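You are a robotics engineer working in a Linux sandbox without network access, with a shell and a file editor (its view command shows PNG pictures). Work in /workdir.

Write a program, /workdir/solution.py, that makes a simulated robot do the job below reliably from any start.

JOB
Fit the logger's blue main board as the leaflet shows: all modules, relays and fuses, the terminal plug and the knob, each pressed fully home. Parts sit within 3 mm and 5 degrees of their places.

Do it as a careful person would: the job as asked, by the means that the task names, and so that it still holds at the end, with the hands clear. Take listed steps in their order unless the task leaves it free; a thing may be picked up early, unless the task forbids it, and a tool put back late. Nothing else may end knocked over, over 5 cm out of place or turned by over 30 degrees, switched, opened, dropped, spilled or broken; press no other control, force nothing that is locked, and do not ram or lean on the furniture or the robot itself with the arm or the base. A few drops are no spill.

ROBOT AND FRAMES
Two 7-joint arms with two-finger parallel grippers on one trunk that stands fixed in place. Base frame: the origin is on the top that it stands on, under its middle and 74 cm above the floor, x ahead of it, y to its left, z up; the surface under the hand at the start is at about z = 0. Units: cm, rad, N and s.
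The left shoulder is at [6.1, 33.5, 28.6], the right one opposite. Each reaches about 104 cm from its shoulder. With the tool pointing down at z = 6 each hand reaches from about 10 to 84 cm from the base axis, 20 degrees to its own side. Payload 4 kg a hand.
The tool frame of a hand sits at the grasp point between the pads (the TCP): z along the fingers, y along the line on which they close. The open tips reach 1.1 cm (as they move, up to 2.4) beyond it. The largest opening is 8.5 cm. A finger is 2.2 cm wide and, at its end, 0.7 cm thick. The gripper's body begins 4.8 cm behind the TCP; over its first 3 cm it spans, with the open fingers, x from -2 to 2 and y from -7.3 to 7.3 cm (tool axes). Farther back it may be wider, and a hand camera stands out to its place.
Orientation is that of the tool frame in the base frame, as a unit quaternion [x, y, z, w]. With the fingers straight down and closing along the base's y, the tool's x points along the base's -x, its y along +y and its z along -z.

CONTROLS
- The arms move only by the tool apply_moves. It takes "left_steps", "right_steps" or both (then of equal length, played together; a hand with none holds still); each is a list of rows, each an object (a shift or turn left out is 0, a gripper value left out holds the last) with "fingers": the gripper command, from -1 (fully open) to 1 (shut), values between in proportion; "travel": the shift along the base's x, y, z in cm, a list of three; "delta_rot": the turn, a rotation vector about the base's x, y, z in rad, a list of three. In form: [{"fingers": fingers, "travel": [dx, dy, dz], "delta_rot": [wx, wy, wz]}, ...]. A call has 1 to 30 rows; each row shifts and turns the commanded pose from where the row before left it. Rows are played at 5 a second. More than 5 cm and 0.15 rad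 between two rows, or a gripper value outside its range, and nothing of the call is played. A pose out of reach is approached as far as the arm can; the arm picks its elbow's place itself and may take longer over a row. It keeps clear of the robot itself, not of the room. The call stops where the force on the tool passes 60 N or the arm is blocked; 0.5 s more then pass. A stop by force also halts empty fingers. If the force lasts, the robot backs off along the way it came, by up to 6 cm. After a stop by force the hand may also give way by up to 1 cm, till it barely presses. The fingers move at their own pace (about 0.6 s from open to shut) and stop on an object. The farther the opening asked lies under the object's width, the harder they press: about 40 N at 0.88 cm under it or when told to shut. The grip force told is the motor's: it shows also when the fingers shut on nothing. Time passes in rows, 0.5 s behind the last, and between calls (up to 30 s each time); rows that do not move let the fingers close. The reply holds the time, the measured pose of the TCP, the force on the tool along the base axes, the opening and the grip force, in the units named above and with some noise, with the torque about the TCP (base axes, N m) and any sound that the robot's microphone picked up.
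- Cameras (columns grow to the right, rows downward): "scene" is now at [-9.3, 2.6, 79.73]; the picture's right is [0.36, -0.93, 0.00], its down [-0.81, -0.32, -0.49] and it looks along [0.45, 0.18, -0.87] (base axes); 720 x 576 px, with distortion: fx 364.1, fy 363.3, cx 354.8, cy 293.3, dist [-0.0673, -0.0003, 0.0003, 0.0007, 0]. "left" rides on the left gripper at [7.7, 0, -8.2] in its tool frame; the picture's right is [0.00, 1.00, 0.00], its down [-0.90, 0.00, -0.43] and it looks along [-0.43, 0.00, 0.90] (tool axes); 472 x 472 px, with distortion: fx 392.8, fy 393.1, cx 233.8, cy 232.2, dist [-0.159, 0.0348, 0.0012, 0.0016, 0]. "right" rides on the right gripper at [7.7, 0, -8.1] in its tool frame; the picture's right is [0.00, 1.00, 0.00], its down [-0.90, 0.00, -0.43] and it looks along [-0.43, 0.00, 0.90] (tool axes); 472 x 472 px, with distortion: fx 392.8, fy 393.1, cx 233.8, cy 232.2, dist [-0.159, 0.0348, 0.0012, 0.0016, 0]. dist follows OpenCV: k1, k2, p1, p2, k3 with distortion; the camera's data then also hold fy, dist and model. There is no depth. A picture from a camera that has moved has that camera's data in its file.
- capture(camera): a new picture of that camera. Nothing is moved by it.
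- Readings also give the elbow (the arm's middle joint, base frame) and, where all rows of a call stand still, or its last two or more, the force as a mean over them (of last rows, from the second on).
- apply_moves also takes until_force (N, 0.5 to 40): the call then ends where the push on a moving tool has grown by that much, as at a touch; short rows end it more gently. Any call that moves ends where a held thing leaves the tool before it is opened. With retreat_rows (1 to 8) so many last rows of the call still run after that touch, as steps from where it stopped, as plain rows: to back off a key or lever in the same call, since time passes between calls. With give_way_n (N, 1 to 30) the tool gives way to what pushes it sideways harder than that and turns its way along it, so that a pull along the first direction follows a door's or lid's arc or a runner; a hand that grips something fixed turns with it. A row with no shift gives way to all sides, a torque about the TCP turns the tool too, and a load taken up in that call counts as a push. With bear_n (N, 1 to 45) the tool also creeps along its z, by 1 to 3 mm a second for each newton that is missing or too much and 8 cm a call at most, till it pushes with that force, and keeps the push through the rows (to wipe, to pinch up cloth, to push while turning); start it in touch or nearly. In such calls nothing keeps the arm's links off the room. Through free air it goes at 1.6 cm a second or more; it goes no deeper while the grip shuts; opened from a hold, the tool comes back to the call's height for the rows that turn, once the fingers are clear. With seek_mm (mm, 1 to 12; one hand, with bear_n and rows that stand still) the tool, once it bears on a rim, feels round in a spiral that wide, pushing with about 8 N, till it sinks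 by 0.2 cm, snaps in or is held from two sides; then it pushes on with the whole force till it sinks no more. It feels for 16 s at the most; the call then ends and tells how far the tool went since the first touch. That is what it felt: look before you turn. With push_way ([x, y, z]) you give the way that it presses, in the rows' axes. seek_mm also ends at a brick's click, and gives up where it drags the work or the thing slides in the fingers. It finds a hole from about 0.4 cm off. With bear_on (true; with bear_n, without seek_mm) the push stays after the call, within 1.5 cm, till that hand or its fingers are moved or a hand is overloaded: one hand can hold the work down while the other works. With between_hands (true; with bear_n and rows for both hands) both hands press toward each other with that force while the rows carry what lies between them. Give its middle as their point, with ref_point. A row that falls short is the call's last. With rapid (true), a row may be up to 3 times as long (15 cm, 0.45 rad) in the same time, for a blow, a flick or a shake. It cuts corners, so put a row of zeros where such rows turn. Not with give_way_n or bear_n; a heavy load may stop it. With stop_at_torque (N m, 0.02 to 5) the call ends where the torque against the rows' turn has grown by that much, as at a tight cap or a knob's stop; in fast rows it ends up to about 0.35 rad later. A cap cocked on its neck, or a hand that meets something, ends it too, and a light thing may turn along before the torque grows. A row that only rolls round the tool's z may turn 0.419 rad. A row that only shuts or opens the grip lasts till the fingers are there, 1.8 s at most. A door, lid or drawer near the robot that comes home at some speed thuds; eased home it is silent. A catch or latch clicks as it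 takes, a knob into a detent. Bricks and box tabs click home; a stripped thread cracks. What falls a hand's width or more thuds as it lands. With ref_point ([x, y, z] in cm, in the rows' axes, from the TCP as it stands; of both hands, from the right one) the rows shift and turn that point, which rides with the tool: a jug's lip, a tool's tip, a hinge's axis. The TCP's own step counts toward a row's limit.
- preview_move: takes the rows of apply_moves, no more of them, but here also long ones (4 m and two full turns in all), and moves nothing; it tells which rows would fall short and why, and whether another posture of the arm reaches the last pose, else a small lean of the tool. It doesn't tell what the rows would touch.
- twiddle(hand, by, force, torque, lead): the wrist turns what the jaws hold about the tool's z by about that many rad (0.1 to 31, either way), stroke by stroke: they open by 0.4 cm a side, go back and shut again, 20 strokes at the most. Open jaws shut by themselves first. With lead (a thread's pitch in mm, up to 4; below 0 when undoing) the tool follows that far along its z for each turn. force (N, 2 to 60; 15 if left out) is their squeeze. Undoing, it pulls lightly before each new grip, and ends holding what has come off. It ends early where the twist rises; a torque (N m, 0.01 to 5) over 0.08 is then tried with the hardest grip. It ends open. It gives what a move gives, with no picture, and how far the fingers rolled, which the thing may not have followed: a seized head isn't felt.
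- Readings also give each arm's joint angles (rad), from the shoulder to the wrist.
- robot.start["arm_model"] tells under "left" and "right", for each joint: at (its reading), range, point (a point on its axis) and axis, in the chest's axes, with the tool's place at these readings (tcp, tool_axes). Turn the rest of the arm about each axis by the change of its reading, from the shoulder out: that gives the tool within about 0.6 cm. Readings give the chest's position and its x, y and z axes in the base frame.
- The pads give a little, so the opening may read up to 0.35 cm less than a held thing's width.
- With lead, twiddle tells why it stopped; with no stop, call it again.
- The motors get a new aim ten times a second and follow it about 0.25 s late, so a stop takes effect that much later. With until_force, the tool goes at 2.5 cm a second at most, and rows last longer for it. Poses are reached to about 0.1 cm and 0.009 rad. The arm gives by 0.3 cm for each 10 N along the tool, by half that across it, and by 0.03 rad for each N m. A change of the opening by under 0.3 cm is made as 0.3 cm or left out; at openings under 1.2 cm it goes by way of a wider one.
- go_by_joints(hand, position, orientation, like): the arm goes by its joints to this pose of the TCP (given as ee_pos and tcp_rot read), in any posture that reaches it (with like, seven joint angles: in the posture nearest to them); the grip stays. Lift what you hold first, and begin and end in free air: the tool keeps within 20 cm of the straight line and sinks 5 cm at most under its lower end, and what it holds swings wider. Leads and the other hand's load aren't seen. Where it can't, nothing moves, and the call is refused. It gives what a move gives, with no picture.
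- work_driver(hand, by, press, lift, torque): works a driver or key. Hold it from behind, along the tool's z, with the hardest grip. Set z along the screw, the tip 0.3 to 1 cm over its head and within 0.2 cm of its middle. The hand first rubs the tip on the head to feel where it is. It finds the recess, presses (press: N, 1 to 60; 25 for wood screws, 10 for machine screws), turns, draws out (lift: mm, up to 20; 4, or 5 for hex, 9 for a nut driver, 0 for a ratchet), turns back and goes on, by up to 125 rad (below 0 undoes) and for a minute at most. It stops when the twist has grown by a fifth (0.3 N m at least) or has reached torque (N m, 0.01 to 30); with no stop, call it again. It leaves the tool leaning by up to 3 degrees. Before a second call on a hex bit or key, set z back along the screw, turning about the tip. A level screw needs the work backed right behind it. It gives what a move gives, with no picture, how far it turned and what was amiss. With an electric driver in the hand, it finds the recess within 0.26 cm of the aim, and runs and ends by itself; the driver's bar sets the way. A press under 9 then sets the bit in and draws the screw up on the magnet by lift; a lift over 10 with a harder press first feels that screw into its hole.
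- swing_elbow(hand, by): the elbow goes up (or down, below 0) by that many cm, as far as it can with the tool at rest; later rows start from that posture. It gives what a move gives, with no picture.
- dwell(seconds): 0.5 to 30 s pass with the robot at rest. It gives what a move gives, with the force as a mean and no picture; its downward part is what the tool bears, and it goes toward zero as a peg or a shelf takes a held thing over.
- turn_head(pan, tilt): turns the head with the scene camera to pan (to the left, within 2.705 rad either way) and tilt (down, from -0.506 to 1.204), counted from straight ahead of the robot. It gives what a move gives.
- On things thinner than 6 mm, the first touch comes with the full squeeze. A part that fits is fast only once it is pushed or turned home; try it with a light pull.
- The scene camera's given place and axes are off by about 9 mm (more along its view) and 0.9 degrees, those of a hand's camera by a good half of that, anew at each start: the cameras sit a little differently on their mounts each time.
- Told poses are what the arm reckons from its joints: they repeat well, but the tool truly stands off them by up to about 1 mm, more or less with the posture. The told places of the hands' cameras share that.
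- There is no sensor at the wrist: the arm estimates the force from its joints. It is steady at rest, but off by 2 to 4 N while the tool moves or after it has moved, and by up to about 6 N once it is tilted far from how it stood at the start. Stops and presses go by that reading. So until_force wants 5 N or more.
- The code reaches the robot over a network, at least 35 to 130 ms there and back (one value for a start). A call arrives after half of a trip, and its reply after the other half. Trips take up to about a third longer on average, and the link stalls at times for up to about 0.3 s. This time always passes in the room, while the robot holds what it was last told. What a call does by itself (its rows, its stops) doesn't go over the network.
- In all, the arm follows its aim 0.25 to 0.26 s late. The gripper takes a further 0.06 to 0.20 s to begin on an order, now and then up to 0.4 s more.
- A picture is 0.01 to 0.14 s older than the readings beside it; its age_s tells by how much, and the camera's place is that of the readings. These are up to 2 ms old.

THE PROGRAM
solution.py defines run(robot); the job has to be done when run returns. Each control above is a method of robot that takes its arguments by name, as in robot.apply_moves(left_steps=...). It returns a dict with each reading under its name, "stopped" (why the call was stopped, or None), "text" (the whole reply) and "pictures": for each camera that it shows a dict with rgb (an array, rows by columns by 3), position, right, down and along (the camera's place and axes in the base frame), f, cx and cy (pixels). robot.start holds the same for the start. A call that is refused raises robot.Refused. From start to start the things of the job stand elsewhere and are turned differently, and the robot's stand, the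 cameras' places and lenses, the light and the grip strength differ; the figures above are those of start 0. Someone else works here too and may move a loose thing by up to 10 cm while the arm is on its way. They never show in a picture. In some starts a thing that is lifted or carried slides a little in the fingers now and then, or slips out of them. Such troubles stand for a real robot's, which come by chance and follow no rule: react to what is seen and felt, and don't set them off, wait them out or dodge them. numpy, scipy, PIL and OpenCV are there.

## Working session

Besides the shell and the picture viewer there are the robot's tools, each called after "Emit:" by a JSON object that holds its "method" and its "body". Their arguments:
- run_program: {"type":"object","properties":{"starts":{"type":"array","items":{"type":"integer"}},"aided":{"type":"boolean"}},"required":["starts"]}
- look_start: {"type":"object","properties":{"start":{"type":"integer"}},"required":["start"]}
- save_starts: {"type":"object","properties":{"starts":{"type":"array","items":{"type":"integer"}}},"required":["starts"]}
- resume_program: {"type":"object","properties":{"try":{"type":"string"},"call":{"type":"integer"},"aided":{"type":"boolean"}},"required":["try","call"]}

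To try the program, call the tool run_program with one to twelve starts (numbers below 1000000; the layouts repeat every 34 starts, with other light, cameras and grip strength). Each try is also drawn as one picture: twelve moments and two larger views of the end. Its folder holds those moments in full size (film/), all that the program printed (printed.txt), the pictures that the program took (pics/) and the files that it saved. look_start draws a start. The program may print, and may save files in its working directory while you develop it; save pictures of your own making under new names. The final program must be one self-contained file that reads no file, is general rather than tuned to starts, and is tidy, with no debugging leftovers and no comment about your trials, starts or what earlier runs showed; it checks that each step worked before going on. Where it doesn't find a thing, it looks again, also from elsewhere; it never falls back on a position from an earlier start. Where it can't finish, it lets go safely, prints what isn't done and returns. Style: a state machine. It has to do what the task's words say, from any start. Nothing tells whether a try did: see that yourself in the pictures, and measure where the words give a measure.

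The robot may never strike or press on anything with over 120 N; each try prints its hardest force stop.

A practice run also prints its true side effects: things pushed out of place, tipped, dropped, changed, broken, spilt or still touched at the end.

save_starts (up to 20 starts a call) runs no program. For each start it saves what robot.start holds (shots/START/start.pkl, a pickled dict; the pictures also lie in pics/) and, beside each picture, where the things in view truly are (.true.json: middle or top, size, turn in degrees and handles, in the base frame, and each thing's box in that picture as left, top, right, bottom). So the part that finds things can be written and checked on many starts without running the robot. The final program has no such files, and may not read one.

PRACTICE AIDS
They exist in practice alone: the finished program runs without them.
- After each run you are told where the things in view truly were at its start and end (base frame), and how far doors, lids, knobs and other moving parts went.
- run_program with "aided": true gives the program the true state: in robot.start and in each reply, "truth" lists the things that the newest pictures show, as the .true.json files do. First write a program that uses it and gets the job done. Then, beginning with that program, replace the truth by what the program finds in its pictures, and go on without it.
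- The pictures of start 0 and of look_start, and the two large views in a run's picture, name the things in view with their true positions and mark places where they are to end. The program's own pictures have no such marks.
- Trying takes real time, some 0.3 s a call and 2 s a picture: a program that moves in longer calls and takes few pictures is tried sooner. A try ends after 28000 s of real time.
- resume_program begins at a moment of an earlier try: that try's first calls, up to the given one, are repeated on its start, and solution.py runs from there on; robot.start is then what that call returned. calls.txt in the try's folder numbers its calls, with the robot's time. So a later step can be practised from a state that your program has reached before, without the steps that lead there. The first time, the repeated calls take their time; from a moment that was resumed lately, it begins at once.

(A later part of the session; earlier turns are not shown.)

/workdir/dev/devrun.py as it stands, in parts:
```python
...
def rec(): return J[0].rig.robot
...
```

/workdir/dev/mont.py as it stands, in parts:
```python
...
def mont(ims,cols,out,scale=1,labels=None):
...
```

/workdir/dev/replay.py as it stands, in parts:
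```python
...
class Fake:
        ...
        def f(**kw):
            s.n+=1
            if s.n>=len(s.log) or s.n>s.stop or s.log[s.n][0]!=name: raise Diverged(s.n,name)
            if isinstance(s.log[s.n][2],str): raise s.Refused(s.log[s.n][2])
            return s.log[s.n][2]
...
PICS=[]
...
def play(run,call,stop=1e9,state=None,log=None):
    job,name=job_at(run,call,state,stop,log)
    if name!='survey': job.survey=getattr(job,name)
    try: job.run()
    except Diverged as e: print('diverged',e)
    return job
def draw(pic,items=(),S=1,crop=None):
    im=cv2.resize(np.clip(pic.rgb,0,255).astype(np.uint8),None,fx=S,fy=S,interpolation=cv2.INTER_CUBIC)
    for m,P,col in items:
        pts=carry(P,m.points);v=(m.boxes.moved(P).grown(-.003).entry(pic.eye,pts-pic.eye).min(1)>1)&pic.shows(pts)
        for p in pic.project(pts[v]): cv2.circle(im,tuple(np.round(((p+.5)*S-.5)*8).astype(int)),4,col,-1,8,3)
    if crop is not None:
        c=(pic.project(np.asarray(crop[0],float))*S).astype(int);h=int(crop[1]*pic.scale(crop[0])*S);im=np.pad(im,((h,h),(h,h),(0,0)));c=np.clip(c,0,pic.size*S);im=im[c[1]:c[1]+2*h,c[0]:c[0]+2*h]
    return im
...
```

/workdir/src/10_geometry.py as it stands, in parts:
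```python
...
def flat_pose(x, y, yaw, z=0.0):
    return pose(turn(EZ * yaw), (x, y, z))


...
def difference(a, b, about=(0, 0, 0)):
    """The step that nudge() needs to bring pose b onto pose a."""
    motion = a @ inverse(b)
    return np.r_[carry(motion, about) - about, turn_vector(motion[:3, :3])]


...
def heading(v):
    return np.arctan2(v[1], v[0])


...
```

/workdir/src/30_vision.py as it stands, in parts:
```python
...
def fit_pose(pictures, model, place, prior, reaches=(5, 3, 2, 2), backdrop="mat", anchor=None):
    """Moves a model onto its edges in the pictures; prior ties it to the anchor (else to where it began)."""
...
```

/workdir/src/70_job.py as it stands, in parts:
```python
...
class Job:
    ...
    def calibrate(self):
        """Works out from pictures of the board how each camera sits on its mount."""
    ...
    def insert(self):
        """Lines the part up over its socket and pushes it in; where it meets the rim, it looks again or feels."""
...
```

```bash
cd /workdir; cat dev/devrun.py dev/hooks.py dev/replay.py dev/pics.py dev/sub.py dev/build.py dev/use_dev.sh dev/lib.py dev/mont.py; ls runs; du -sh runs; df -h . | tail -1
```

```text
"""dev wrapper: logs states, records replies (log.pkl), checkpoints; replay offline with dev/replay.py"""
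import sys,os,pickle,time,io,traceback,re,json
sys.path.insert(0,'/workdir/dev')
import lib;lib.load(globals())
np.set_printoptions(precision=2,suppress=True,linewidth=220)
NAMES={'display module':'display','controller module':'controller','red driver module':'driver','purple shunt module':'shunt','orange relay':'relay','red blade fuse':'red fuse','blue blade fuse':'blue fuse','green terminal plug':'plug','silver knob':'knob','fuse stand':'stand','blue main board':'board','logger leaflet':'leaflet'}
KN={id(v):k for k,v in KINDS.items()};KN[id(BOARD_KIND)]='board'
def nm(k): return KN[id(k)]
def pp(P): return '(%.2f %.2f %.2f y%.1f t%.1f)'%(*P[:3,3],np.degrees(heading(P[:3,0])),np.degrees(np.arccos(np.clip(P[2,2],-1,1))))
class Rec:
    """wraps the robot"""
    def __init__(s,r,keep=True):
        s.r=r;s.start=r.start;s.Refused=r.Refused;s.n=0;s.pics=0;s.t=r.start.get('time',0);s.truth={};s.f=open('log.pkl','wb') if keep else None;s.put(('start',{},r.start));s.real=0
    def put(s,x):
        if s.f: pickle.dump(x,s.f);s.f.flush()
    def __getattr__(s,name):
        def f(**kw):
            s.n+=1;t0=time.time()
            try: o=getattr(s.r,name)(**kw)
            except s.Refused as e: s.put((name,kw,str(e)));raise
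            finally: s.real+=time.time()-t0
            o=dict(o);s.put((name,kw,o));s.t=o.get('time',s.t);s.pics=s.n if name=='capture' else s.pics
            if o.get('stopped'): print('     #%d %s STOP %s'%(s.n,name,o['stopped'][:230]))
            if o.get('heard'): print('     #%d heard %s'%(s.n,o['heard']))
            if name=='capture' and o.get('truth'): s.truth=o['truth']
            return o
        return f
class P(pickle.Pickler):
    def persistent_id(s,o):
        if isinstance(o,Kind): return nm(o)
        if isinstance(o,Rec): return 'robot'
def loadck(b,robot):
    class U(pickle.Unpickler):
        def persistent_load(s,k): return robot if k=='robot' else BOARD_KIND if k=='board' else KINDS[k]
    return U(io.BytesIO(b)).load()
def after(cls,name,fn):
    old=getattr(cls,name) if cls else globals()[name]
    def new(*a,**k):
        r=old(*a,**k);fn(r,*a,**k);return r
    if cls: setattr(cls,name,new)
    else: globals()[name]=new
J=[None]
def rec(): return J[0].rig.robot
def tru(kind,place):
    c=carry(place,kind.model.middle);T=[t for t in rec().truth if NAMES.get(t['name'])==nm(kind)]
    if not T: return ''
    t=min(T,key=lambda t:np.linalg.norm(t['centre']-c));return ' TRUE d%s y%.0f t%.0f'%(c-t['centre'],t['yaw'],t['tilt'])
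exec(open('/workdir/dev/hooks.py').read())
STATES=['survey','calibrate','take_stock','next_step','find','inspect','plan','pick','carry','set_down','insert','press','verify','recover','final_check','finish']
STATES+=[n for n in EXTRA_STATES if hasattr(Job,n)]
CK=[]
def wrap(name):
    old=getattr(Job,name)
    def new(s):
        r=s.rig.robot;J[0]=s
        print('[%s] step %s #%d pic %d t %.0f real %.0f (robot %.0f)'%(name,s.step,r.n,r.pics,r.t,time.time()-T0,r.real),flush=True)
        if r.f:
            tb=s.world.table
            if tb is not None: pics=tb.__dict__.pop('pictures',None)
            b=io.BytesIO();P(b).dump(s)
            if tb is not None and pics: tb.pictures=pics
            pickle.dump((r.n,name,r.pics,b.getvalue()),open('ck.pkl','ab'))
        try: return old(s)
        except Setback as e: print('  !! SETBACK in %s step %s #%d: %s'%(name,s.step,r.n,str(e)[:200]));SB.append((s.step,name,str(e)[:50]));raise
    new.__name__=name;setattr(Job,name,new)
SB=[]
for n in STATES: wrap(n)
T0=time.time()
job_run=run
def summary(r):
    print('SUMMARY calls %d pics %d t %.0f real %.0f (robot %.0f) fitted %d setbacks %s'%(r.n,r.pics,r.t,time.time()-T0,r.real,len(J[0].world.fitted),SB))
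def run(robot):
    global T0;T0=time.time();SB.clear()
    r=Rec(robot)
    try: job_run(r)
    except Exception: traceback.print_exc(file=sys.stdout)
    summary(r)
def checkpoints(folder):
    f=open(folder+'/ck.pkl','rb');out=[]
    while True:
        try: out.append(pickle.load(f))
        except EOFError: return out
def resume(robot,folder,call,state=None,edit=None):
    n,name,pics,b=[c for c in checkpoints(folder) if c[0]==call and state in(None,c[1])][0]
    r=Rec(robot);r.n=n;r.pics=pics;job=loadck(b,r);J[0]=job
    if edit: edit(job)
    job.survey=getattr(job,name) if name!='survey' else job.survey
    try: job.run()
    except Exception: traceback.print_exc(file=sys.stdout)
    summary(r)
EXTRA_STATES=[]
def sg(s): return 'g%.1f q%.2f s%.2f n%d sc%.2f'%(s.gain,s.quality,s.fit.support,s.fit.count,s.score)
after(World,'place_board',lambda r,w,p:print('   board',r and (pp(r.place),sg(r),tru(BOARD_KIND,r.place))))
after(World,'place_leaflet',lambda r,w,p,b=None:print('   leaflet',w.leaflet is not None and pp(w.leaflet)) if w.leaflet is not b else None)
after(None,'calibrate',lambda r,p,f,b,pr:print('   calib sup %.2f'%f[-1].support,difference(r[0],np.eye(4))*(1,1,1,57,57,57),pp(r[1])))
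_obs=World.observe
def observe(w,p,busy=None):
    old=list(w.loose);t=time.time();_obs(w,p,busy)
    for x in w.loose:
        if x not in old: print('   + %s %s%s pic %d'%(nm(x.kind),pp(x.place),tru(x.kind,x.place),rec().pics))
    for x in old:
        if x not in w.loose: print('   - %s %s%s pic %d'%(nm(x.kind),pp(x.place),tru(x.kind,x.place),rec().pics))
World.observe=observe
after(World,'measure',lambda r,w,part,p:print('   measure %s %s %s lead %.2f%s pic %d'%(nm(part.kind),pp(r[0].place),sg(r[0]),r[1],tru(part.kind,r[0].place),rec().pics)))
after(World,'settle',lambda r,w,part,*a:print('   settle',part.where,pp(part.place),tru(part.kind,part.place)))
after(World,'confirm',lambda r,w,part,p:print('   confirm',r,pp(part.place),tru(part.kind,part.place),'pic',rec().pics))
after(World,'follow_board',lambda r,w,p:print('   follow_board',None if r is None else difference(r,np.eye(4),w.board[:3,3])*(1,1,1,57,57,57),'sup %.2f'%LAST[0].support))
after(World,'follow_stand',lambda r,w,p:print('   follow_stand',r is not None,pp(LAST[0].place),'sup %.2f'%LAST[0].support))
after(World,'is_home',lambda r,w,step,p:print('   is_home',step,r,difference(inverse(w.seat(step))@LAST[0].place,np.eye(4))*(1,1,1,57,57,57),'sup %.2f n %d pic %d'%(LAST[0].support,LAST[0].count,rec().pics)))
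LAST=[None]
after(None,'fit_pose',lambda r,*a,**k:LAST.__setitem__(0,r))
after(None,'fit_held',lambda r,p,kind,tool,place,*a:print('   held',difference(inverse(tool)@r.place,inverse(tool)@place,carry(inverse(tool)@place,kind.model.middle))*(1,1,1,57,57,57),'sup %.2f n %d pic %d'%(r.support,r.count,rec().pics)))
def tl(T): return '%d%s'%(np.degrees(np.arccos(np.clip(-T[2,2],-1,1)))+.5,'' if abs(T[2,0])<.05 else 'h' if T[2,0]>0 else 'l')
after(Planner,'plan',lambda m,pl,st,*a:print('   plan',m and '%s w%.2f %s>%s %s %s cost %.1f'%(m.hand,m.width,tl(st.place@m.grip),tl(m.end.place@m.grip),m.end.where,pp(m.end.place),m.cost)))
def rows_log(r,rig,hand,rows,**k):
    j=J[0];s=''
    if j.mover.hold and j.move and j.mover.held_place()[2,3]-j.move.end.place[2,3]<2.2 and np.linalg.norm((j.mover.held_place()-j.move.end.place)[:2,3])<1:
        e=j.move.end.place;print('     #%d rel'%rec().n,difference(inverse(e)@j.mover.held_place(),np.eye(4))*(1,1,1,57,57,57),'F',rig.reply[hand+'_contact_force'],'w',rig.width(hand),k or '')
    elif len(rows)==1 and rows[0].get('fingers')==1: print('     #%d shut w %.2f F %s'%(rec().n,rig.width(hand),rig.reply[hand+'_contact_force']))
after(Rig,'rows',rows_log)
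"""replay.py RUN CALL [STATE]: runs the Job from a checkpoint on the recorded replies"""
import sys,glob;sys.path.insert(0,'/workdir/dev')
from devrun import *
import devrun
from mont import mont
def folder(n): return glob.glob('/workdir/runs/%03d_*'%int(n))[0]
def readlog(n):
    f=open(folder(n)+'/log.pkl','rb');out=[]
    while True:
        try: out.append(pickle.load(f))
        except EOFError: return out
class Diverged(BaseException): pass
class Fake:
    class Refused(Exception): pass
    def __init__(s,log,n,stop=1e9): s.log=log;s.n=n;s.start=log[0][2];s.stop=stop
    def __getattr__(s,name):
        def f(**kw):
            s.n+=1
            if s.n>=len(s.log) or s.n>s.stop or s.log[s.n][0]!=name: raise Diverged(s.n,name)
            if isinstance(s.log[s.n][2],str): raise s.Refused(s.log[s.n][2])
            return s.log[s.n][2]
        return f
def job_at(run,call,state=None,stop=1e9,log=None):
    cks=checkpoints(folder(run));n,name,pics,b=[c for c in cks if c[0]<=call and state in(None,c[1])][-1]
    r=Rec(Fake(log or readlog(run),n-cks[0][0],stop-cks[0][0]),False);r.n=n;r.pics=pics;job=loadck(b,r);J[0]=job
    return job,name
PICS=[]
after(Rig,'picture',lambda r,*a:PICS.append(r))
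def play(run,call,stop=1e9,state=None,log=None):
    job,name=job_at(run,call,state,stop,log)
    if name!='survey': job.survey=getattr(job,name)
    try: job.run()
    except Diverged as e: print('diverged',e)
    return job
def draw(pic,items=(),S=1,crop=None):
    im=cv2.resize(np.clip(pic.rgb,0,255).astype(np.uint8),None,fx=S,fy=S,interpolation=cv2.INTER_CUBIC)
    for m,P,col in items:
        pts=carry(P,m.points);v=(m.boxes.moved(P).grown(-.003).entry(pic.eye,pts-pic.eye).min(1)>1)&pic.shows(pts)
        for p in pic.project(pts[v]): cv2.circle(im,tuple(np.round(((p+.5)*S-.5)*8).astype(int)),4,col,-1,8,3)
    if crop is not None:
        c=(pic.project(np.asarray(crop[0],float))*S).astype(int);h=int(crop[1]*pic.scale(crop[0])*S);im=np.pad(im,((h,h),(h,h),(0,0)));c=np.clip(c,0,pic.size*S);im=im[c[1]:c[1]+2*h,c[0]:c[0]+2*h]
    return im
if __name__=='__main__': play(sys.argv[1],int(sys.argv[2]),int(sys.argv[3]) if len(sys.argv)>3 else 1e9)
"""pics.py RUN "range(a,b)" [scale cols]: montage of the pictures of these call numbers"""
import sys,glob,cv2,pickle,os;sys.path.insert(0,'/workdir/dev')
from mont import mont
import numpy as np
d=glob.glob('/workdir/runs/%03d_*'%int(sys.argv[1]))[0];sel=eval(sys.argv[2]);f=open(d+'/log.pkl','rb');n=pickle.load(open(d+'/ck.pkl','rb'))[0];ims=[];lab=[]
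while n<=max(sel):
    try: name,kw,o=pickle.load(f)
    except EOFError: break
    if name=='capture' and n in sel: ims.append(np.clip(o['pictures'][kw['camera']]['rgb']*1.15,0,255).astype(np.uint8));lab.append('%d %s'%(n,kw['camera']))
    n+=1
mont(ims,min(len(ims),int(sys.argv[4]) if len(sys.argv)>4 else 4),'/workdir/viz/a.png',float(sys.argv[3]) if len(sys.argv)>3 else .7,lab)
def sub(f,a,b):
    f='/workdir/'+f;s=open(f).read();assert s.count(a)==1,(f,a,s.count(a));open(f,'w').write(s.replace(a,b))
import glob
parts=[open(f).read().rstrip('\n') for f in sorted(glob.glob('/workdir/src/*.py'))]
open('/workdir/solution.py','w').write(parts[0]+'\n\n'+'\n\n\n'.join(parts[1:])+'\n')
printf 'import sys\nsys.path.insert(0,"/workdir/dev")\nfrom devrun import run\n' > /workdir/solution.py
import glob,os
def load(ns,upto='99'):
    for f in sorted(glob.glob('/workdir/src/*.py')):
        if os.path.basename(f)[:2]<=upto: exec(compile(open(f).read(),f,'exec'),ns)
import sys,pickle,cv2,numpy as np
def mont(ims,cols,out,scale=1,labels=None):
    ims=[cv2.resize(i,None,fx=scale,fy=scale,interpolation=cv2.INTER_CUBIC) if scale!=1 else i.copy() for i in ims]
    H=max(i.shape[0] for i in ims);W=max(i.shape[1] for i in ims)
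    ims=[np.pad(i,((0,H-i.shape[0]),(0,W-i.shape[1]),(0,0))) for i in ims]
    if labels:
        for i,l in zip(ims,labels): cv2.putText(i,str(l),(4,16),0,.5,(255,255,0),1)
    while len(ims)%cols: ims.append(ims[0]*0)
    cv2.imwrite(out,np.vstack([np.hstack(ims[i:i+cols]) for i in range(0,len(ims),cols)])[:,:,::-1])
002_start1
004_start1
005_start1
006_start1
007_start7
008_start7
009_start4
010_start4
011_start4
012_start4
013_start4
014_start4
610M	runs
/dev/vda        252G  2.2G   79G   3% /
```

```bash
cd /workdir; ls runs/013_start4 runs/014_start4; wc -l runs/013_start4/printed.txt runs/014_start4/printed.txt; tail -3 runs/013_start4/printed.txt | cut -c1-600; tail -5 runs/014_start4/printed.txt | cut -c1-600; ls runs/014_start4/film | head -20
```

```text
runs/013_start4:
calls.txt
ck.pkl
film
film.png
log.pkl
pics
printed.txt
solution.py

runs/014_start4:
calls.txt
film
film.png
pics
printed.txt
solution.py
  596 runs/013_start4/printed.txt
   67 runs/014_start4/printed.txt
  663 total
[finish] step 9 #993 pic 991 t 2091 real 1250 (robot 844)
Not fitted: knob (the arm took another posture than planned).
SUMMARY calls 997 pics 991 t 2103 real 1255 (robot 849) fitted 9 setbacks [(0, 'verify', 'the part is not home'), (2, 'inspect', 'no route to park an arm'), (5, 'carry', 'stopped (left hand): the held thing left the tool;'), (9, 'verify', 'the part is not home'), (9, 'find', 'the arm took another posture than planned'), (9, 'find', 'go_by_joints was refused: it found no way there; n'), (9, 'inspect', 'the arm took another posture than planned'), (9, 'inspect', 'the arm took another posture than planned'), (9, 'inspect', 'the arm took another posture than planned'), (9, 'inspect', 'the arm took
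[ 0.    0.25 -0.65  0.    0.    0.  ] | [ 0.07  0.16 -0.56] [-0.  0. -2.] [  1.  14.   7.   7.  14. -20.  -4.]
[ 0.    0.25 -0.7   0.    0.    0.  ] | [ 0.07  0.18 -0.67] [-0.  0. -2.] [  3.  15.   9.   9.  15. -23.  -5.]
[ 0.    0.25 -0.7   0.    0.    0.  ] | [ 0.07  0.18 -0.66] [-0.  0. -2.] [  1.  15.   9.   9.  15. -23.  -5.]
[ 0.    0.25 -0.7   0.    0.    0.  ] | [ 0.07  0.18 -0.66] [-0.  0. -2.] [  1.  15.   9.   9.  15. -23.  -5.]
[ 0.    0.25 -0.7   0.    0.    0.  ] | [ 0.07  0.18 -0.66] [-0.  0. -2.] [  1.  15.   9.   9.  15. -23.  -5.]
00_0s.png
01_6s.png
02_11s.png
03_17s.png
04_22s.png
05_28s.png
06_28s.png
07_33s.png
08_39s.png
09_44s.png
10_50s.png
11_54s.png
```

View /workdir/start0/pics/000_scene.png

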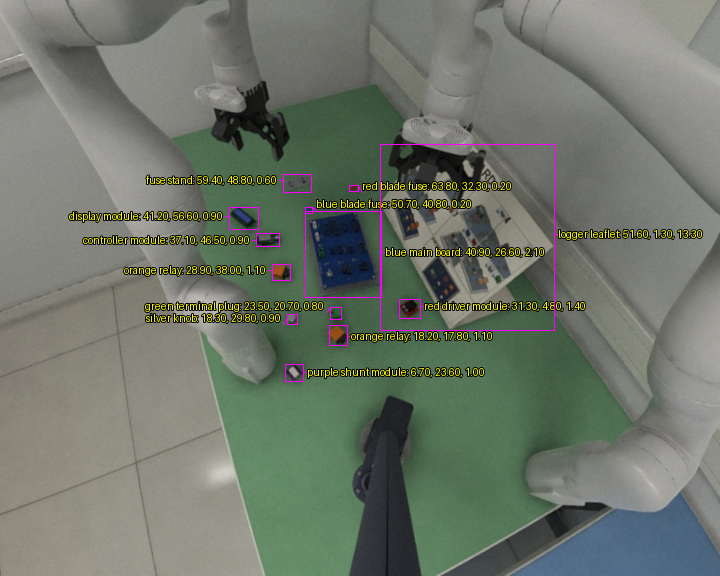

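```bash
cd /workdir; sed -n 1,150p runs/013_start4/printed.txt | cut -c1-190
```

```text
[survey] step None #0 pic 0 t 0 real 0 (robot 0)
   board ('(28.94 1.71 -0.00 y-84.6 t0.0)', 'g799.7 q0.80 s0.58 n998 sc0.69', ' TRUE d[-0.76 -0.09  0.05] y-85 t0')
   leaflet (52.50 2.00 0.00 y-83.3 t0.0)
   board ('(28.93 1.78 -0.00 y-84.8 t0.0)', 'g806.6 q0.81 s0.57 n992 sc0.69', ' TRUE d[-0.77 -0.02  0.05] y-85 t0')
   leaflet (52.50 2.00 0.00 y-83.5 t0.0)
[calibrate] step None #18 pic 18 t 35 real 19 (robot 11)
   calib sup 0.81 [ 0.06  0.24 -1.34 -0.51  0.21  0.05] (30.35 1.65 -0.00 y-84.1 t0.0)
   calib sup 0.66 [ 0.02 -0.34 -1.72 -0.4  -0.34  1.01] (29.60 1.91 -0.00 y-85.3 t0.0)
   calib sup 0.65 [-0.06 -0.35 -1.7  -0.39 -0.1   0.81] (29.59 1.89 0.01 y-85.0 t0.0)
   calib sup 0.85 [-0.01 -0.33 -1.71 -0.39 -0.07  0.76] (29.65 1.86 0.01 y-84.9 t0.0)
   calib sup 0.88 [ 0.01  0.02 -0.31 -0.4  -0.26 -0.08] (29.95 2.22 -0.00 y-84.5 t0.0)
   calib sup 0.88 [-0.23  0.34 -0.19 -0.46 -0.35  0.2 ] (29.67 1.84 -0.00 y-84.8 t0.0)
   calib sup 0.89 [-0.27  0.33 -0.2  -0.46 -0.29  0.08] (29.68 1.86 0.00 y-84.7 t0.0)
   calib sup 0.91 [-0.24  0.35 -0.23 -0.47 -0.38  0.29] (29.69 1.83 0.01 y-84.9 t0.0)
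   calib sup 0.69 [ 0.18 -0.88 -1.34 -0.1  -0.16  0.18] (29.69 1.83 0.01 y-84.9 t0.0)
[take_stock] step None #57 pic 57 t 127 real 60 (robot 39)
   + stand (27.44 36.49 -0.00 y-90.1 t0.0) TRUE d[-0.06 -0.01  0.  ] y-90 t0 pic 60
   + display (35.38 26.04 -0.00 y10.2 t0.0) TRUE d[-0.12  0.04  0.03] y10 t0 pic 60
   + controller (38.85 47.69 -0.00 y-140.6 t0.0) TRUE d[-0.05 -0.11 -0.03] y-141 t0 pic 60
   + driver (37.77 -35.99 -0.00 y-69.2 t0.0) TRUE d[-0.23  0.21 -0.06] y-69 t0 pic 63
   + relay (32.69 -28.32 1.08 y11.6 t90.0) TRUE d[-0.2   0.17 -0.02] y-168 t90 pic 63
   + shunt (24.97 -19.13 0.00 y108.7 t0.0) TRUE d[-0.13  0.17 -0.02] y109 t0 pic 63
   + plug (39.48 -16.74 0.74 y121.9 t90.0) TRUE d[-0.19  0.06 -0.07] y-58 t90 pic 63
   + knob (32.21 -18.90 0.00 y111.0 t0.0) TRUE d[-0.19  0.1  -0.06] y-103 t0 pic 63
   + relay (8.79 -18.99 1.08 y-140.3 t90.0) TRUE d[-0.15  0.2  -0.02] y-140 t90 pic 65
   + red fuse (25.41 20.38 0.19 y-80.6 t88.4) TRUE d[-0.03  0.12  0.01] y-80 t88 pic 71
[next_step] step None #89 pic 89 t 209 real 101 (robot 63)
[find] step 0 #89 pic 89 t 209 real 101 (robot 63)
[inspect] step 0 #89 pic 89 t 209 real 101 (robot 63)
   measure display (35.47 26.15 0.01 y-169.8 t0.9) g90.1 q0.60 s0.71 n862 sc0.66 lead 2.81 TRUE d[-0.03  0.14  0.04] y10 t0 pic 96
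   settle table (35.47 26.13 0.01 y-169.7 t0.0)  TRUE d[-0.03  0.13  0.04] y10 t0
[plan] step 0 #96 pic 96 t 221 real 109 (robot 67)
   board ('(29.69 1.83 0.00 y-84.9 t0.0)', 'g859.8 q0.86 s0.69 n1207 sc0.78', ' TRUE d[-0.01  0.03  0.05] y-85 t0')
   plan left w2.36 5l>5l board (32.93 8.34 2.01 y-84.9 t0.0) cost 1.6
[pick] step 0 #97 pic 97 t 221 real 113 (robot 68)
   confirm True (35.41 26.07 0.01 y-169.7 t0.0)  TRUE d[-0.09  0.07  0.04] y10 t0 pic 101
     #105 shut w 2.41 F [0.7, -1.8, 0.2]
   held [-0.02 -0.11  0.07 -0.26 -0.21  0.  ] sup 0.78 n 246 pic 107
[carry] step 0 #107 pic 107 t 242 real 121 (robot 74)
[insert] step 0 #109 pic 107 t 249 real 124 (robot 76)
   held [ 0.04  0.1   0.03  0.23 -0.5   0.04] sup 0.80 n 248 pic 110
   follow_board [-0.04  0.03  0.01 -0.05 -0.04  0.1 ] sup 0.69
     #111 rel [-0.02  0.01  1.56 -0.14 -0.28  0.22] F [0.4, -0.9, 0.3] w 2.41 {'until_force': 10}
   held [ 0.02  0.03  0.01  0.19  0.4  -0.04] sup 0.80 n 251 pic 112
   follow_board [-0.    0.01  0.02 -0.08  0.18 -0.02] sup 0.57
     #113 rel [-0.06  0.    1.3  -0.38  0.28  0.18] F [0.4, -2.7, 0.1] w 2.41 {'until_force': 10}
     #114 rel [ 0.06  0.05  1.08  0.1  -0.39 -0.37] F [-0.6, -1.9, 1.1] w 2.41 {'until_force': 10}
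     #115 rel [ 0.02 -0.06  0.98  0.1   0.09  0.12] F [1.1, -1.1, -0.4] w 2.41 {'until_force': 10}
     #116 apply_moves STOP stopped in row 16 (left hand): the force on the tool changed by as much as was asked; the commanded pose now lies on the row's line, as far along as the tool got
     #116 rel [0.03 0.04 0.67 0.19 0.17 0.12] F [0.9, -0.8, -0.3] w 2.41 {'until_force': np.float64(19.957945873003972)}
     #117 rel [-0.01 -0.05  1.59  0.1   0.09  0.12] F [-1.1, -2.4, -2.7] w 2.41 {'until_force': 10}
   held [-0.02 -0.01 -0.    0.64  0.77 -0.04] sup 0.76 n 237 pic 118
   follow_board [ 0.01 -0.03  0.01 -0.02 -0.05 -0.02] sup 0.59
     #119 rel [-0.02 -0.03  1.34 -0.07 -0.02  0.14] F [-1.0, -2.5, -1.5] w 2.41 {'until_force': 10}
     #120 rel [-0.   -0.03  1.11 -0.13 -0.1  -0.35] F [-1.0, -2.1, 0.2] w 2.41 {'until_force': 10}
     #121 rel [-0.01 -0.02  0.88 -0.07 -0.02  0.14] F [-1.3, -0.8, -1.1] w 2.41 {'until_force': 10}
     #122 apply_moves STOP stopped in row 15 (left hand): the force on the tool changed by as much as was asked; the commanded pose now lies on the row's line, as far along as the tool got
     #122 rel [ 0.03  0.02  0.66 -0.37  0.31  0.13] F [0.5, -0.5, -0.6] w 2.41 {'until_force': np.float64(19.957945873003972)}
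     #123 apply_moves STOP stopped in row 3 (left hand): it sank and bears again, or is held from two sides; the commanded pose is now the measured one
     #123 rel [ 0.07 -0.73 -0.16  0.29  0.13 -0.41] F [0.5, 0.2, -1.4] w 2.41 {'bear_n': np.float64(19.957945873003972), 'seek_mm': 3, 'push_way': [0.0, 0.0, -1.0]}
[press] step 0 #125 pic 118 t 277 real 139 (robot 91)
     #126 shut w 0.00 F [-0.6, -0.3, -3.0]
     #127 shut w 0.00 F [-0.9, -1.5, -2.9]
     #131 apply_moves STOP stopped in row 28 (left hand): the force on the tool changed by as much as was asked; the commanded pose now lies on the row's line, as far along as the tool got
[verify] step 0 #132 pic 118 t 294 real 145 (robot 97)
   follow_board [-0.04  0.02  0.02  0.05  0.21  0.05] sup 0.70
   is_home 0 False [ 0.07 -0.1   0.16 -5.3  -2.78  2.02] sup 0.34 n 192 pic 134
  !! SETBACK in verify step 0 #134: the part is not home
[recover] step 0 #134 pic 134 t 296 real 147 (robot 99)
   board ('(29.69 1.83 -0.00 y-84.9 t0.0)', 'g802.0 q0.80 s0.68 n1116 sc0.74', ' TRUE d[-0.01  0.03  0.05] y-85 t0')
[find] step 0 #136 pic 136 t 297 real 150 (robot 100)
[inspect] step 0 #136 pic 136 t 297 real 150 (robot 100)
   measure display (32.22 8.33 2.05 y94.6 t1.4) g104.9 q0.66 s0.53 n691 sc0.60 lead 0.92 TRUE d[-0.    0.13 -0.02] y95 t0 pic 142
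   settle propped (32.22 8.33 2.05 y94.6 t1.4)  TRUE d[-0.    0.13 -0.02] y95 t0
[plan] step 0 #142 pic 142 t 307 real 156 (robot 103)
   board ('(29.70 1.83 -0.00 y-85.1 t0.0)', 'g421.7 q-1.00 s0.76 n640 sc-0.75', ' TRUE d[0.   0.03 0.05] y-85 t0')
   plan left w2.36 1>0 board (32.85 8.39 2.04 y-84.8 t0.3) cost 1.5
[pick] step 0 #143 pic 143 t 307 real 160 (robot 104)
   confirm True (32.15 8.29 2.03 y94.7 t0.8)  TRUE d[-0.06  0.09 -0.04] y95 t0 pic 147
     #151 shut w 2.41 F [-0.2, -1.6, -0.2]
   held [ 0.05  0.    0.07  0.11 -2.71 -0.36] sup 0.70 n 203 pic 153
[carry] step 0 #153 pic 153 t 325 real 165 (robot 109)
[insert] step 0 #157 pic 153 t 337 real 171 (robot 114)
   held [ 0.07  0.    0.06  0.91 -0.54  0.21] sup 0.71 n 211 pic 158
   follow_board [ 0.03  0.01 -0.04  0.03 -0.27 -0.04] sup 0.71
     #159 rel [-0.03  0.05  1.55 -0.16  0.33  0.06] F [1.2, -0.9, -1.7] w 2.41 {'until_force': 10}
   held [ 0.   -0.03  0.04  0.47  1.01  0.19] sup 0.79 n 237 pic 160
   follow_board [ 0.   -0.03  0.   -0.   -0.05  0.  ] sup 0.63
     #161 rel [ 0.06  0.01  1.37  0.05 -0.14 -0.05] F [1.5, 0.1, -0.9] w 2.41 {'until_force': 10}
     #162 rel [-0.01 -0.03  1.1  -0.03 -0.05 -0.12] F [1.6, -0.3, -0.1] w 2.41 {'until_force': 10}
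     #163 rel [-0.04  0.03  0.93 -0.03 -0.05 -0.12] F [1.1, 0.2, -1.1] w 2.41 {'until_force': 10}
     #164 apply_moves STOP stopped in row 21 (left hand): the force on the tool changed by as much as was asked; the commanded pose now lies on the row's line, as far along as the tool got
     #164 heard snap
     #164 rel [ 0.01 -0.01  0.1   0.27 -0.55 -0.13] F [-0.7, -0.7, 1.6] w 2.41 {'until_force': np.float64(19.999784087660412)}
[verify] step 0 #166 pic 160 t 350 real 177 (robot 120)
   follow_board [-0.01 -0.06  0.05 -0.08  0.13 -0.04] sup 0.61
   is_home 0 True [-0.01  0.01 -0.04  0.31  1.26 -0.05] sup 0.91 n 534 pic 169
[next_step] step 0 #169 pic 169 t 355 real 179 (robot 122)
[find] step 1 #169 pic 169 t 355 real 179 (robot 122)
[inspect] step 1 #169 pic 169 t 355 real 179 (robot 122)
   measure controller (38.87 47.80 -0.05 y-140.7 t0.1) g71.8 q0.64 s0.72 n721 sc0.68 lead 23.65 TRUE d[-0.03 -0.   -0.07] y-141 t0 pic 175
   settle table (38.87 47.80 -0.02 y-140.7 t0.0)  TRUE d[-0.03 -0.   -0.05] y-141 t0
[plan] step 1 #175 pic 175 t 365 real 186 (robot 125)
   board ('(29.70 1.82 -0.00 y-85.0 t0.0)', 'g807.9 q0.81 s0.67 n1165 sc0.74', ' TRUE d[-0.    0.02  0.05] y-85 t0')
   plan left w1.70 0>0 board (27.66 8.24 2.06 y-84.9 t0.2) cost 1.7
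[pick] step 1 #176 pic 176 t 365 real 190 (robot 127)
   confirm True (38.89 47.81 -0.02 y-140.5 t0.0)  TRUE d[-0.01  0.01 -0.05] y-141 t0 pic 180
     #184 shut w 1.68 F [1.4, -2.3, -0.3]
   held [-0.02 -0.06  0.04  0.05  0.14 -0.28] sup 0.66 n 134 pic 186
[carry] step 1 #186 pic 186 t 384 real 195 (robot 131)
[insert] step 1 #189 pic 186 t 392 real 199 (robot 135)
   held [ 0.03  0.07  0.04  0.01 -0.54  0.2 ] sup 0.68 n 141 pic 190
   follow_board [-0.    0.09 -0.09  0.14 -0.15  0.  ] sup 0.83
     #191 rel [-0.12 -0.01  1.59  0.4  -0.32  0.39] F [-0.6, -0.4, -1.0] w 1.68 {'until_force': 10}
   held [-0.03  0.02 -0.01 -0.03  0.29  0.11] sup 0.69 n 140 pic 192
   follow_board [ 0.03  0.01  0.02  0.04 -0.13  0.05] sup 0.72
     #193 rel [ 0.1   0.05  1.28  0.07  0.19 -0.25] F [-0.4, 0.2, 0.5] w 1.68 {'until_force': 10}
     #194 rel [-0.09  0.02  1.07  0.07  0.19 -0.25] F [-0.2, -2.0, 1.7] w 1.68 {'until_force': 10}
     #195 rel [ 0.08  0.02  0.99  0.04 -0.45  0.32] F [-0.9, -1.5, 1.6] w 1.68 {'until_force': 10}
     #196 heard snap
     #196 rel [ 0.01  0.05 -0.04  0.06  0.03  0.32] F [-2.1, -0.9, 18.1] w 1.68 {'until_force': np.float64(19.99956807040453)}
     #197 rel [ 0.01  0.05 -0.04  0.06  0.03  0.23] F [-0.9, -2.4, 8.0] w 1.68 
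     #198 rel [ 0.01  0.05 -0.04  0.06 -0.13  0.23] F [-0.4, -3.4, 2.5] w 1.68 
[verify] step 1 #200 pic 192 t 407 real 206 (robot 142)
   follow_board [-0.04 -0.02  0.08  0.04  0.12  0.01] sup 0.64
   is_home 1 True [-0.    0.01 -0.12  0.13  0.97 -0.63] sup 0.78 n 308 pic 203
[next_step] step 1 #203 pic 203 t 412 real 208 (robot 144)
[find] step 2 #203 pic 203 t 412 real 208 (robot 144)
[inspect] step 2 #203 pic 203 t 412 real 208 (robot 144)
  !! SETBACK in inspect step 2 #210: no route to park an arm
[recover] step 2 #210 pic 206 t 426 real 214 (robot 149)
   board ('(29.71 1.82 -0.00 y-85.1 t0.0)', 'g770.9 q0.77 s0.63 n1101 sc0.70', ' TRUE d[0.01 0.02 0.05] y-85 t0')
[find] step 2 #211 pic 211 t 426 real 217 (robot 149)
[inspect] step 2 #211 pic 211 t 426 real 217 (robot 149)
   measure driver (37.85 -36.13 -0.13 y-69.6 t0.4) g49.0 q0.64 s0.62 n640 sc0.63 lead 9.27 TRUE d[-0.15  0.06 -0.19] y-69 t0 pic 221
   settle table (37.92 -36.16 -0.02 y-70.1 t0.0)  TRUE d[-0.08  0.04 -0.08] y-69 t0
[plan] step 2 #221 pic 221 t 451 real 233 (robot 158)
   board ('(29.71 1.82 -0.00 y-85.1 t0.0)', 'g769.0 q0.77 s0.63 n1099 sc0.70', ' TRUE d[0.01 0.02 0.05] y-85 t0')
   plan right w2.00 0>0 board (33.54 0.82 2.09 y-84.8 t0.1) cost 1.7
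[pick] step 2 #222 pic 222 t 451 real 239 (robot 159)
   confirm True (37.91 -36.18 -0.02 y-69.3 t0.0)  TRUE d[-0.09  0.02 -0.08] y-69 t0 pic 226
     #230 shut w 2.00 F [0.6, 0.1, 1.6]
   held [ 0.    0.03  0.02 -0.09 -0.76  0.25] sup 0.54 n 151 pic 232
[carry] step 2 #232 pic 232 t 476 real 244 (robot 164)
[insert] step 2 #234 pic 232 t 481 real 247 (robot 167)
   held [ 0.05  0.02 -0.01 -0.02  0.75  0.09] sup 0.54 n 153 pic 235
   follow_board [ 0.01 -0.04 -0.03  0.07 -0.03 -0.13] sup 0.74
     #236 rel [ 0.02  0.01  1.6   0.14 -0.21 -0.12] F [1.1, 0.7, -0.3] w 2.0 {'until_force': 10}
   held [-0.01 -0.03 -0.02 -0.08  0.26  0.03] sup 0.55 n 151 pic 237
   follow_board [ 0.04  0.01  0.01 -0.16  0.07 -0.05] sup 0.67
```

```bash
cd /workdir; export OMP_NUM_THREADS=1 OPENBLAS_NUM_THREADS=1; cat > dev/t_cal.py <<'E'
import sys;sys.path.insert(0,'/workdir/dev')
from replay import *
run_=int(sys.argv[1])
job=play(run_,18,57,'calibrate')
pics=PICS[:8]
T=[t for t in rec().truth if t['name']=='blue main board'][0];print(T)
board=job.world.board
ims=[]
for hand,ps in (('left',pics[:4]),('right',pics[4:8])):
    mount=job.rig.mounts[hand];b=board
    for it in range(3):
        fits=[]
        for p in ps:
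            p.pose=p.told@mount
            fits.append(fit_pose([p],BOARD,b,ROUGH_BOARD,(7,4,3,2)))
        print([round(f.support,2) for f in fits],[difference(f.place,b,b[:3,3])*(1,1,1,57,57,57) for f in fits])
        mount,b=calibrate(ps,fits,flat_pose(*b[:2,3],heading(b[:3,0])),FLAT_BOARD)
    ims+=[draw(p,[(BOARD,f.place,(255,255,0))]) for p,f in zip(ps,fits)]
mont(ims[:4],2,'viz/a.png',1.2)
E
python3 dev/t_cal.py 13 | cut -c1-260
```

```text
[calibrate] step None #18 pic 18 t 0 real 1 (robot 0)
   calib sup 0.81 [ 0.06  0.24 -1.34 -0.51  0.21  0.05] (30.35 1.65 -0.00 y-84.1 t0.0)
   calib sup 0.66 [ 0.02 -0.34 -1.72 -0.4  -0.34  1.01] (29.60 1.91 -0.00 y-85.3 t0.0)
   calib sup 0.65 [-0.06 -0.35 -1.7  -0.39 -0.1   0.81] (29.59 1.89 0.01 y-85.0 t0.0)
   calib sup 0.85 [-0.01 -0.33 -1.71 -0.39 -0.07  0.76] (29.65 1.86 0.01 y-84.9 t0.0)
   calib sup 0.88 [ 0.01  0.02 -0.31 -0.4  -0.26 -0.08] (29.95 2.22 -0.00 y-84.5 t0.0)
   calib sup 0.88 [-0.23  0.34 -0.19 -0.46 -0.35  0.2 ] (29.67 1.84 -0.00 y-84.8 t0.0)
   calib sup 0.89 [-0.27  0.33 -0.2  -0.46 -0.29  0.08] (29.68 1.86 0.00 y-84.7 t0.0)
   calib sup 0.91 [-0.24  0.35 -0.23 -0.47 -0.38  0.29] (29.69 1.83 0.01 y-84.9 t0.0)
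   calib sup 0.69 [ 0.18 -0.88 -1.34 -0.1  -0.16  0.18] (29.69 1.83 0.01 y-84.9 t0.0)
[take_stock] step None #57 pic 57 t 127 real 13 (robot 0)
diverged (58, 'go_by_joints')
{'name': 'blue main board', 'centre': [29.7, 1.8, 2.1], 'size': [24.4, 15.4, 4.3], 'yaw': -85.0, 'tilt': 0, 'foot_top_z': [0.0, 4.3]}
[np.float64(0.9), np.float64(0.8), np.float64(0.67), np.float64(0.65)] [array([-0.12,  0.11, -0.03,  0.19,  0.16,  0.03]), array([-0.02,  0.16, -0.04,  0.25,  0.08,  0.09]), array([-0.11, -0.03,  0.05, -0.11,  0.34, -0.05]), array([-0.09,  0.01,  0.05,  0.09, 
   calib sup 0.65 [-0.03 -0.33 -1.72 -0.34 -0.14  0.83] (29.61 1.90 0.01 y-85.0 t0.0)
[np.float64(0.9), np.float64(0.8), np.float64(0.66), np.float64(0.65)] [array([ 0.02,  0.02, -0.03,  0.12,  0.08,  0.03]), array([ 0.01,  0.07, -0.05,  0.25,  0.12,  0.09]), array([-0.  , -0.04,  0.03, -0.09,  0.24, -0.03]), array([-0.05, -0.03,  0.08,  0.08, 
   calib sup 0.65 [-0.03 -0.33 -1.72 -0.34 -0.14  0.83] (29.60 1.90 0.01 y-85.0 t0.0)
[np.float64(0.9), np.float64(0.8), np.float64(0.66), np.float64(0.65)] [array([ 0.02,  0.02, -0.03,  0.12,  0.09,  0.03]), array([ 0.01,  0.07, -0.05,  0.25,  0.12,  0.09]), array([-0.  , -0.04,  0.03, -0.09,  0.24, -0.03]), array([-0.05, -0.03,  0.08,  0.07, 
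   calib sup 0.65 [-0.03 -0.33 -1.72 -0.34 -0.14  0.83] (29.60 1.90 0.01 y-85.0 t0.0)
[np.float64(0.21), np.float64(0.89), np.float64(0.88), np.float64(0.89)] [array([ 0.35,  0.  ,  0.06,  2.42, -4.72,  0.16]), array([-0.04,  0.01,  0.02, -0.05, -0.01,  0.02]), array([-0.  ,  0.01,  0.06, -0.02, -0.02, -0.01]), array([-0.  ,  0.03, -0.01, -0.05
   calib sup 0.89 [-0.38  0.54 -0.24 -0.01  0.05 -1.23] (29.74 1.84 0.00 y-83.4 t0.1)
[np.float64(0.24), np.float64(0.89), np.float64(0.88), np.float64(0.89)] [array([ 0.24, -0.02, -0.14,  2.5 , -1.36,  0.16]), array([-0.04,  0.06,  0.03,  0.36,  0.1 ,  0.12]), array([-0.02, -0.07,  0.05, -0.26, -0.68, -0.02]), array([-0.06,  0.07,  0.03, -0.1 
   calib sup 0.89 [-0.34  0.58 -0.27  0.08 -0.03 -1.02] (29.74 1.83 0.00 y-83.5 t0.1)
[np.float64(0.25), np.float64(0.88), np.float64(0.88), np.float64(0.89)] [array([ 0.23, -0.01, -0.16,  2.41, -1.43,  0.18]), array([-0.04,  0.09,  0.05,  0.44,  0.1 , -0.01]), array([-0.02, -0.08,  0.07, -0.34, -0.72, -0.17]), array([-0.09,  0.07,  0.05, -0.14
   calib sup 0.89 [-0.34  0.59 -0.27  0.09 -0.02 -1.03] (29.74 1.83 0.00 y-83.5 t0.1)
```

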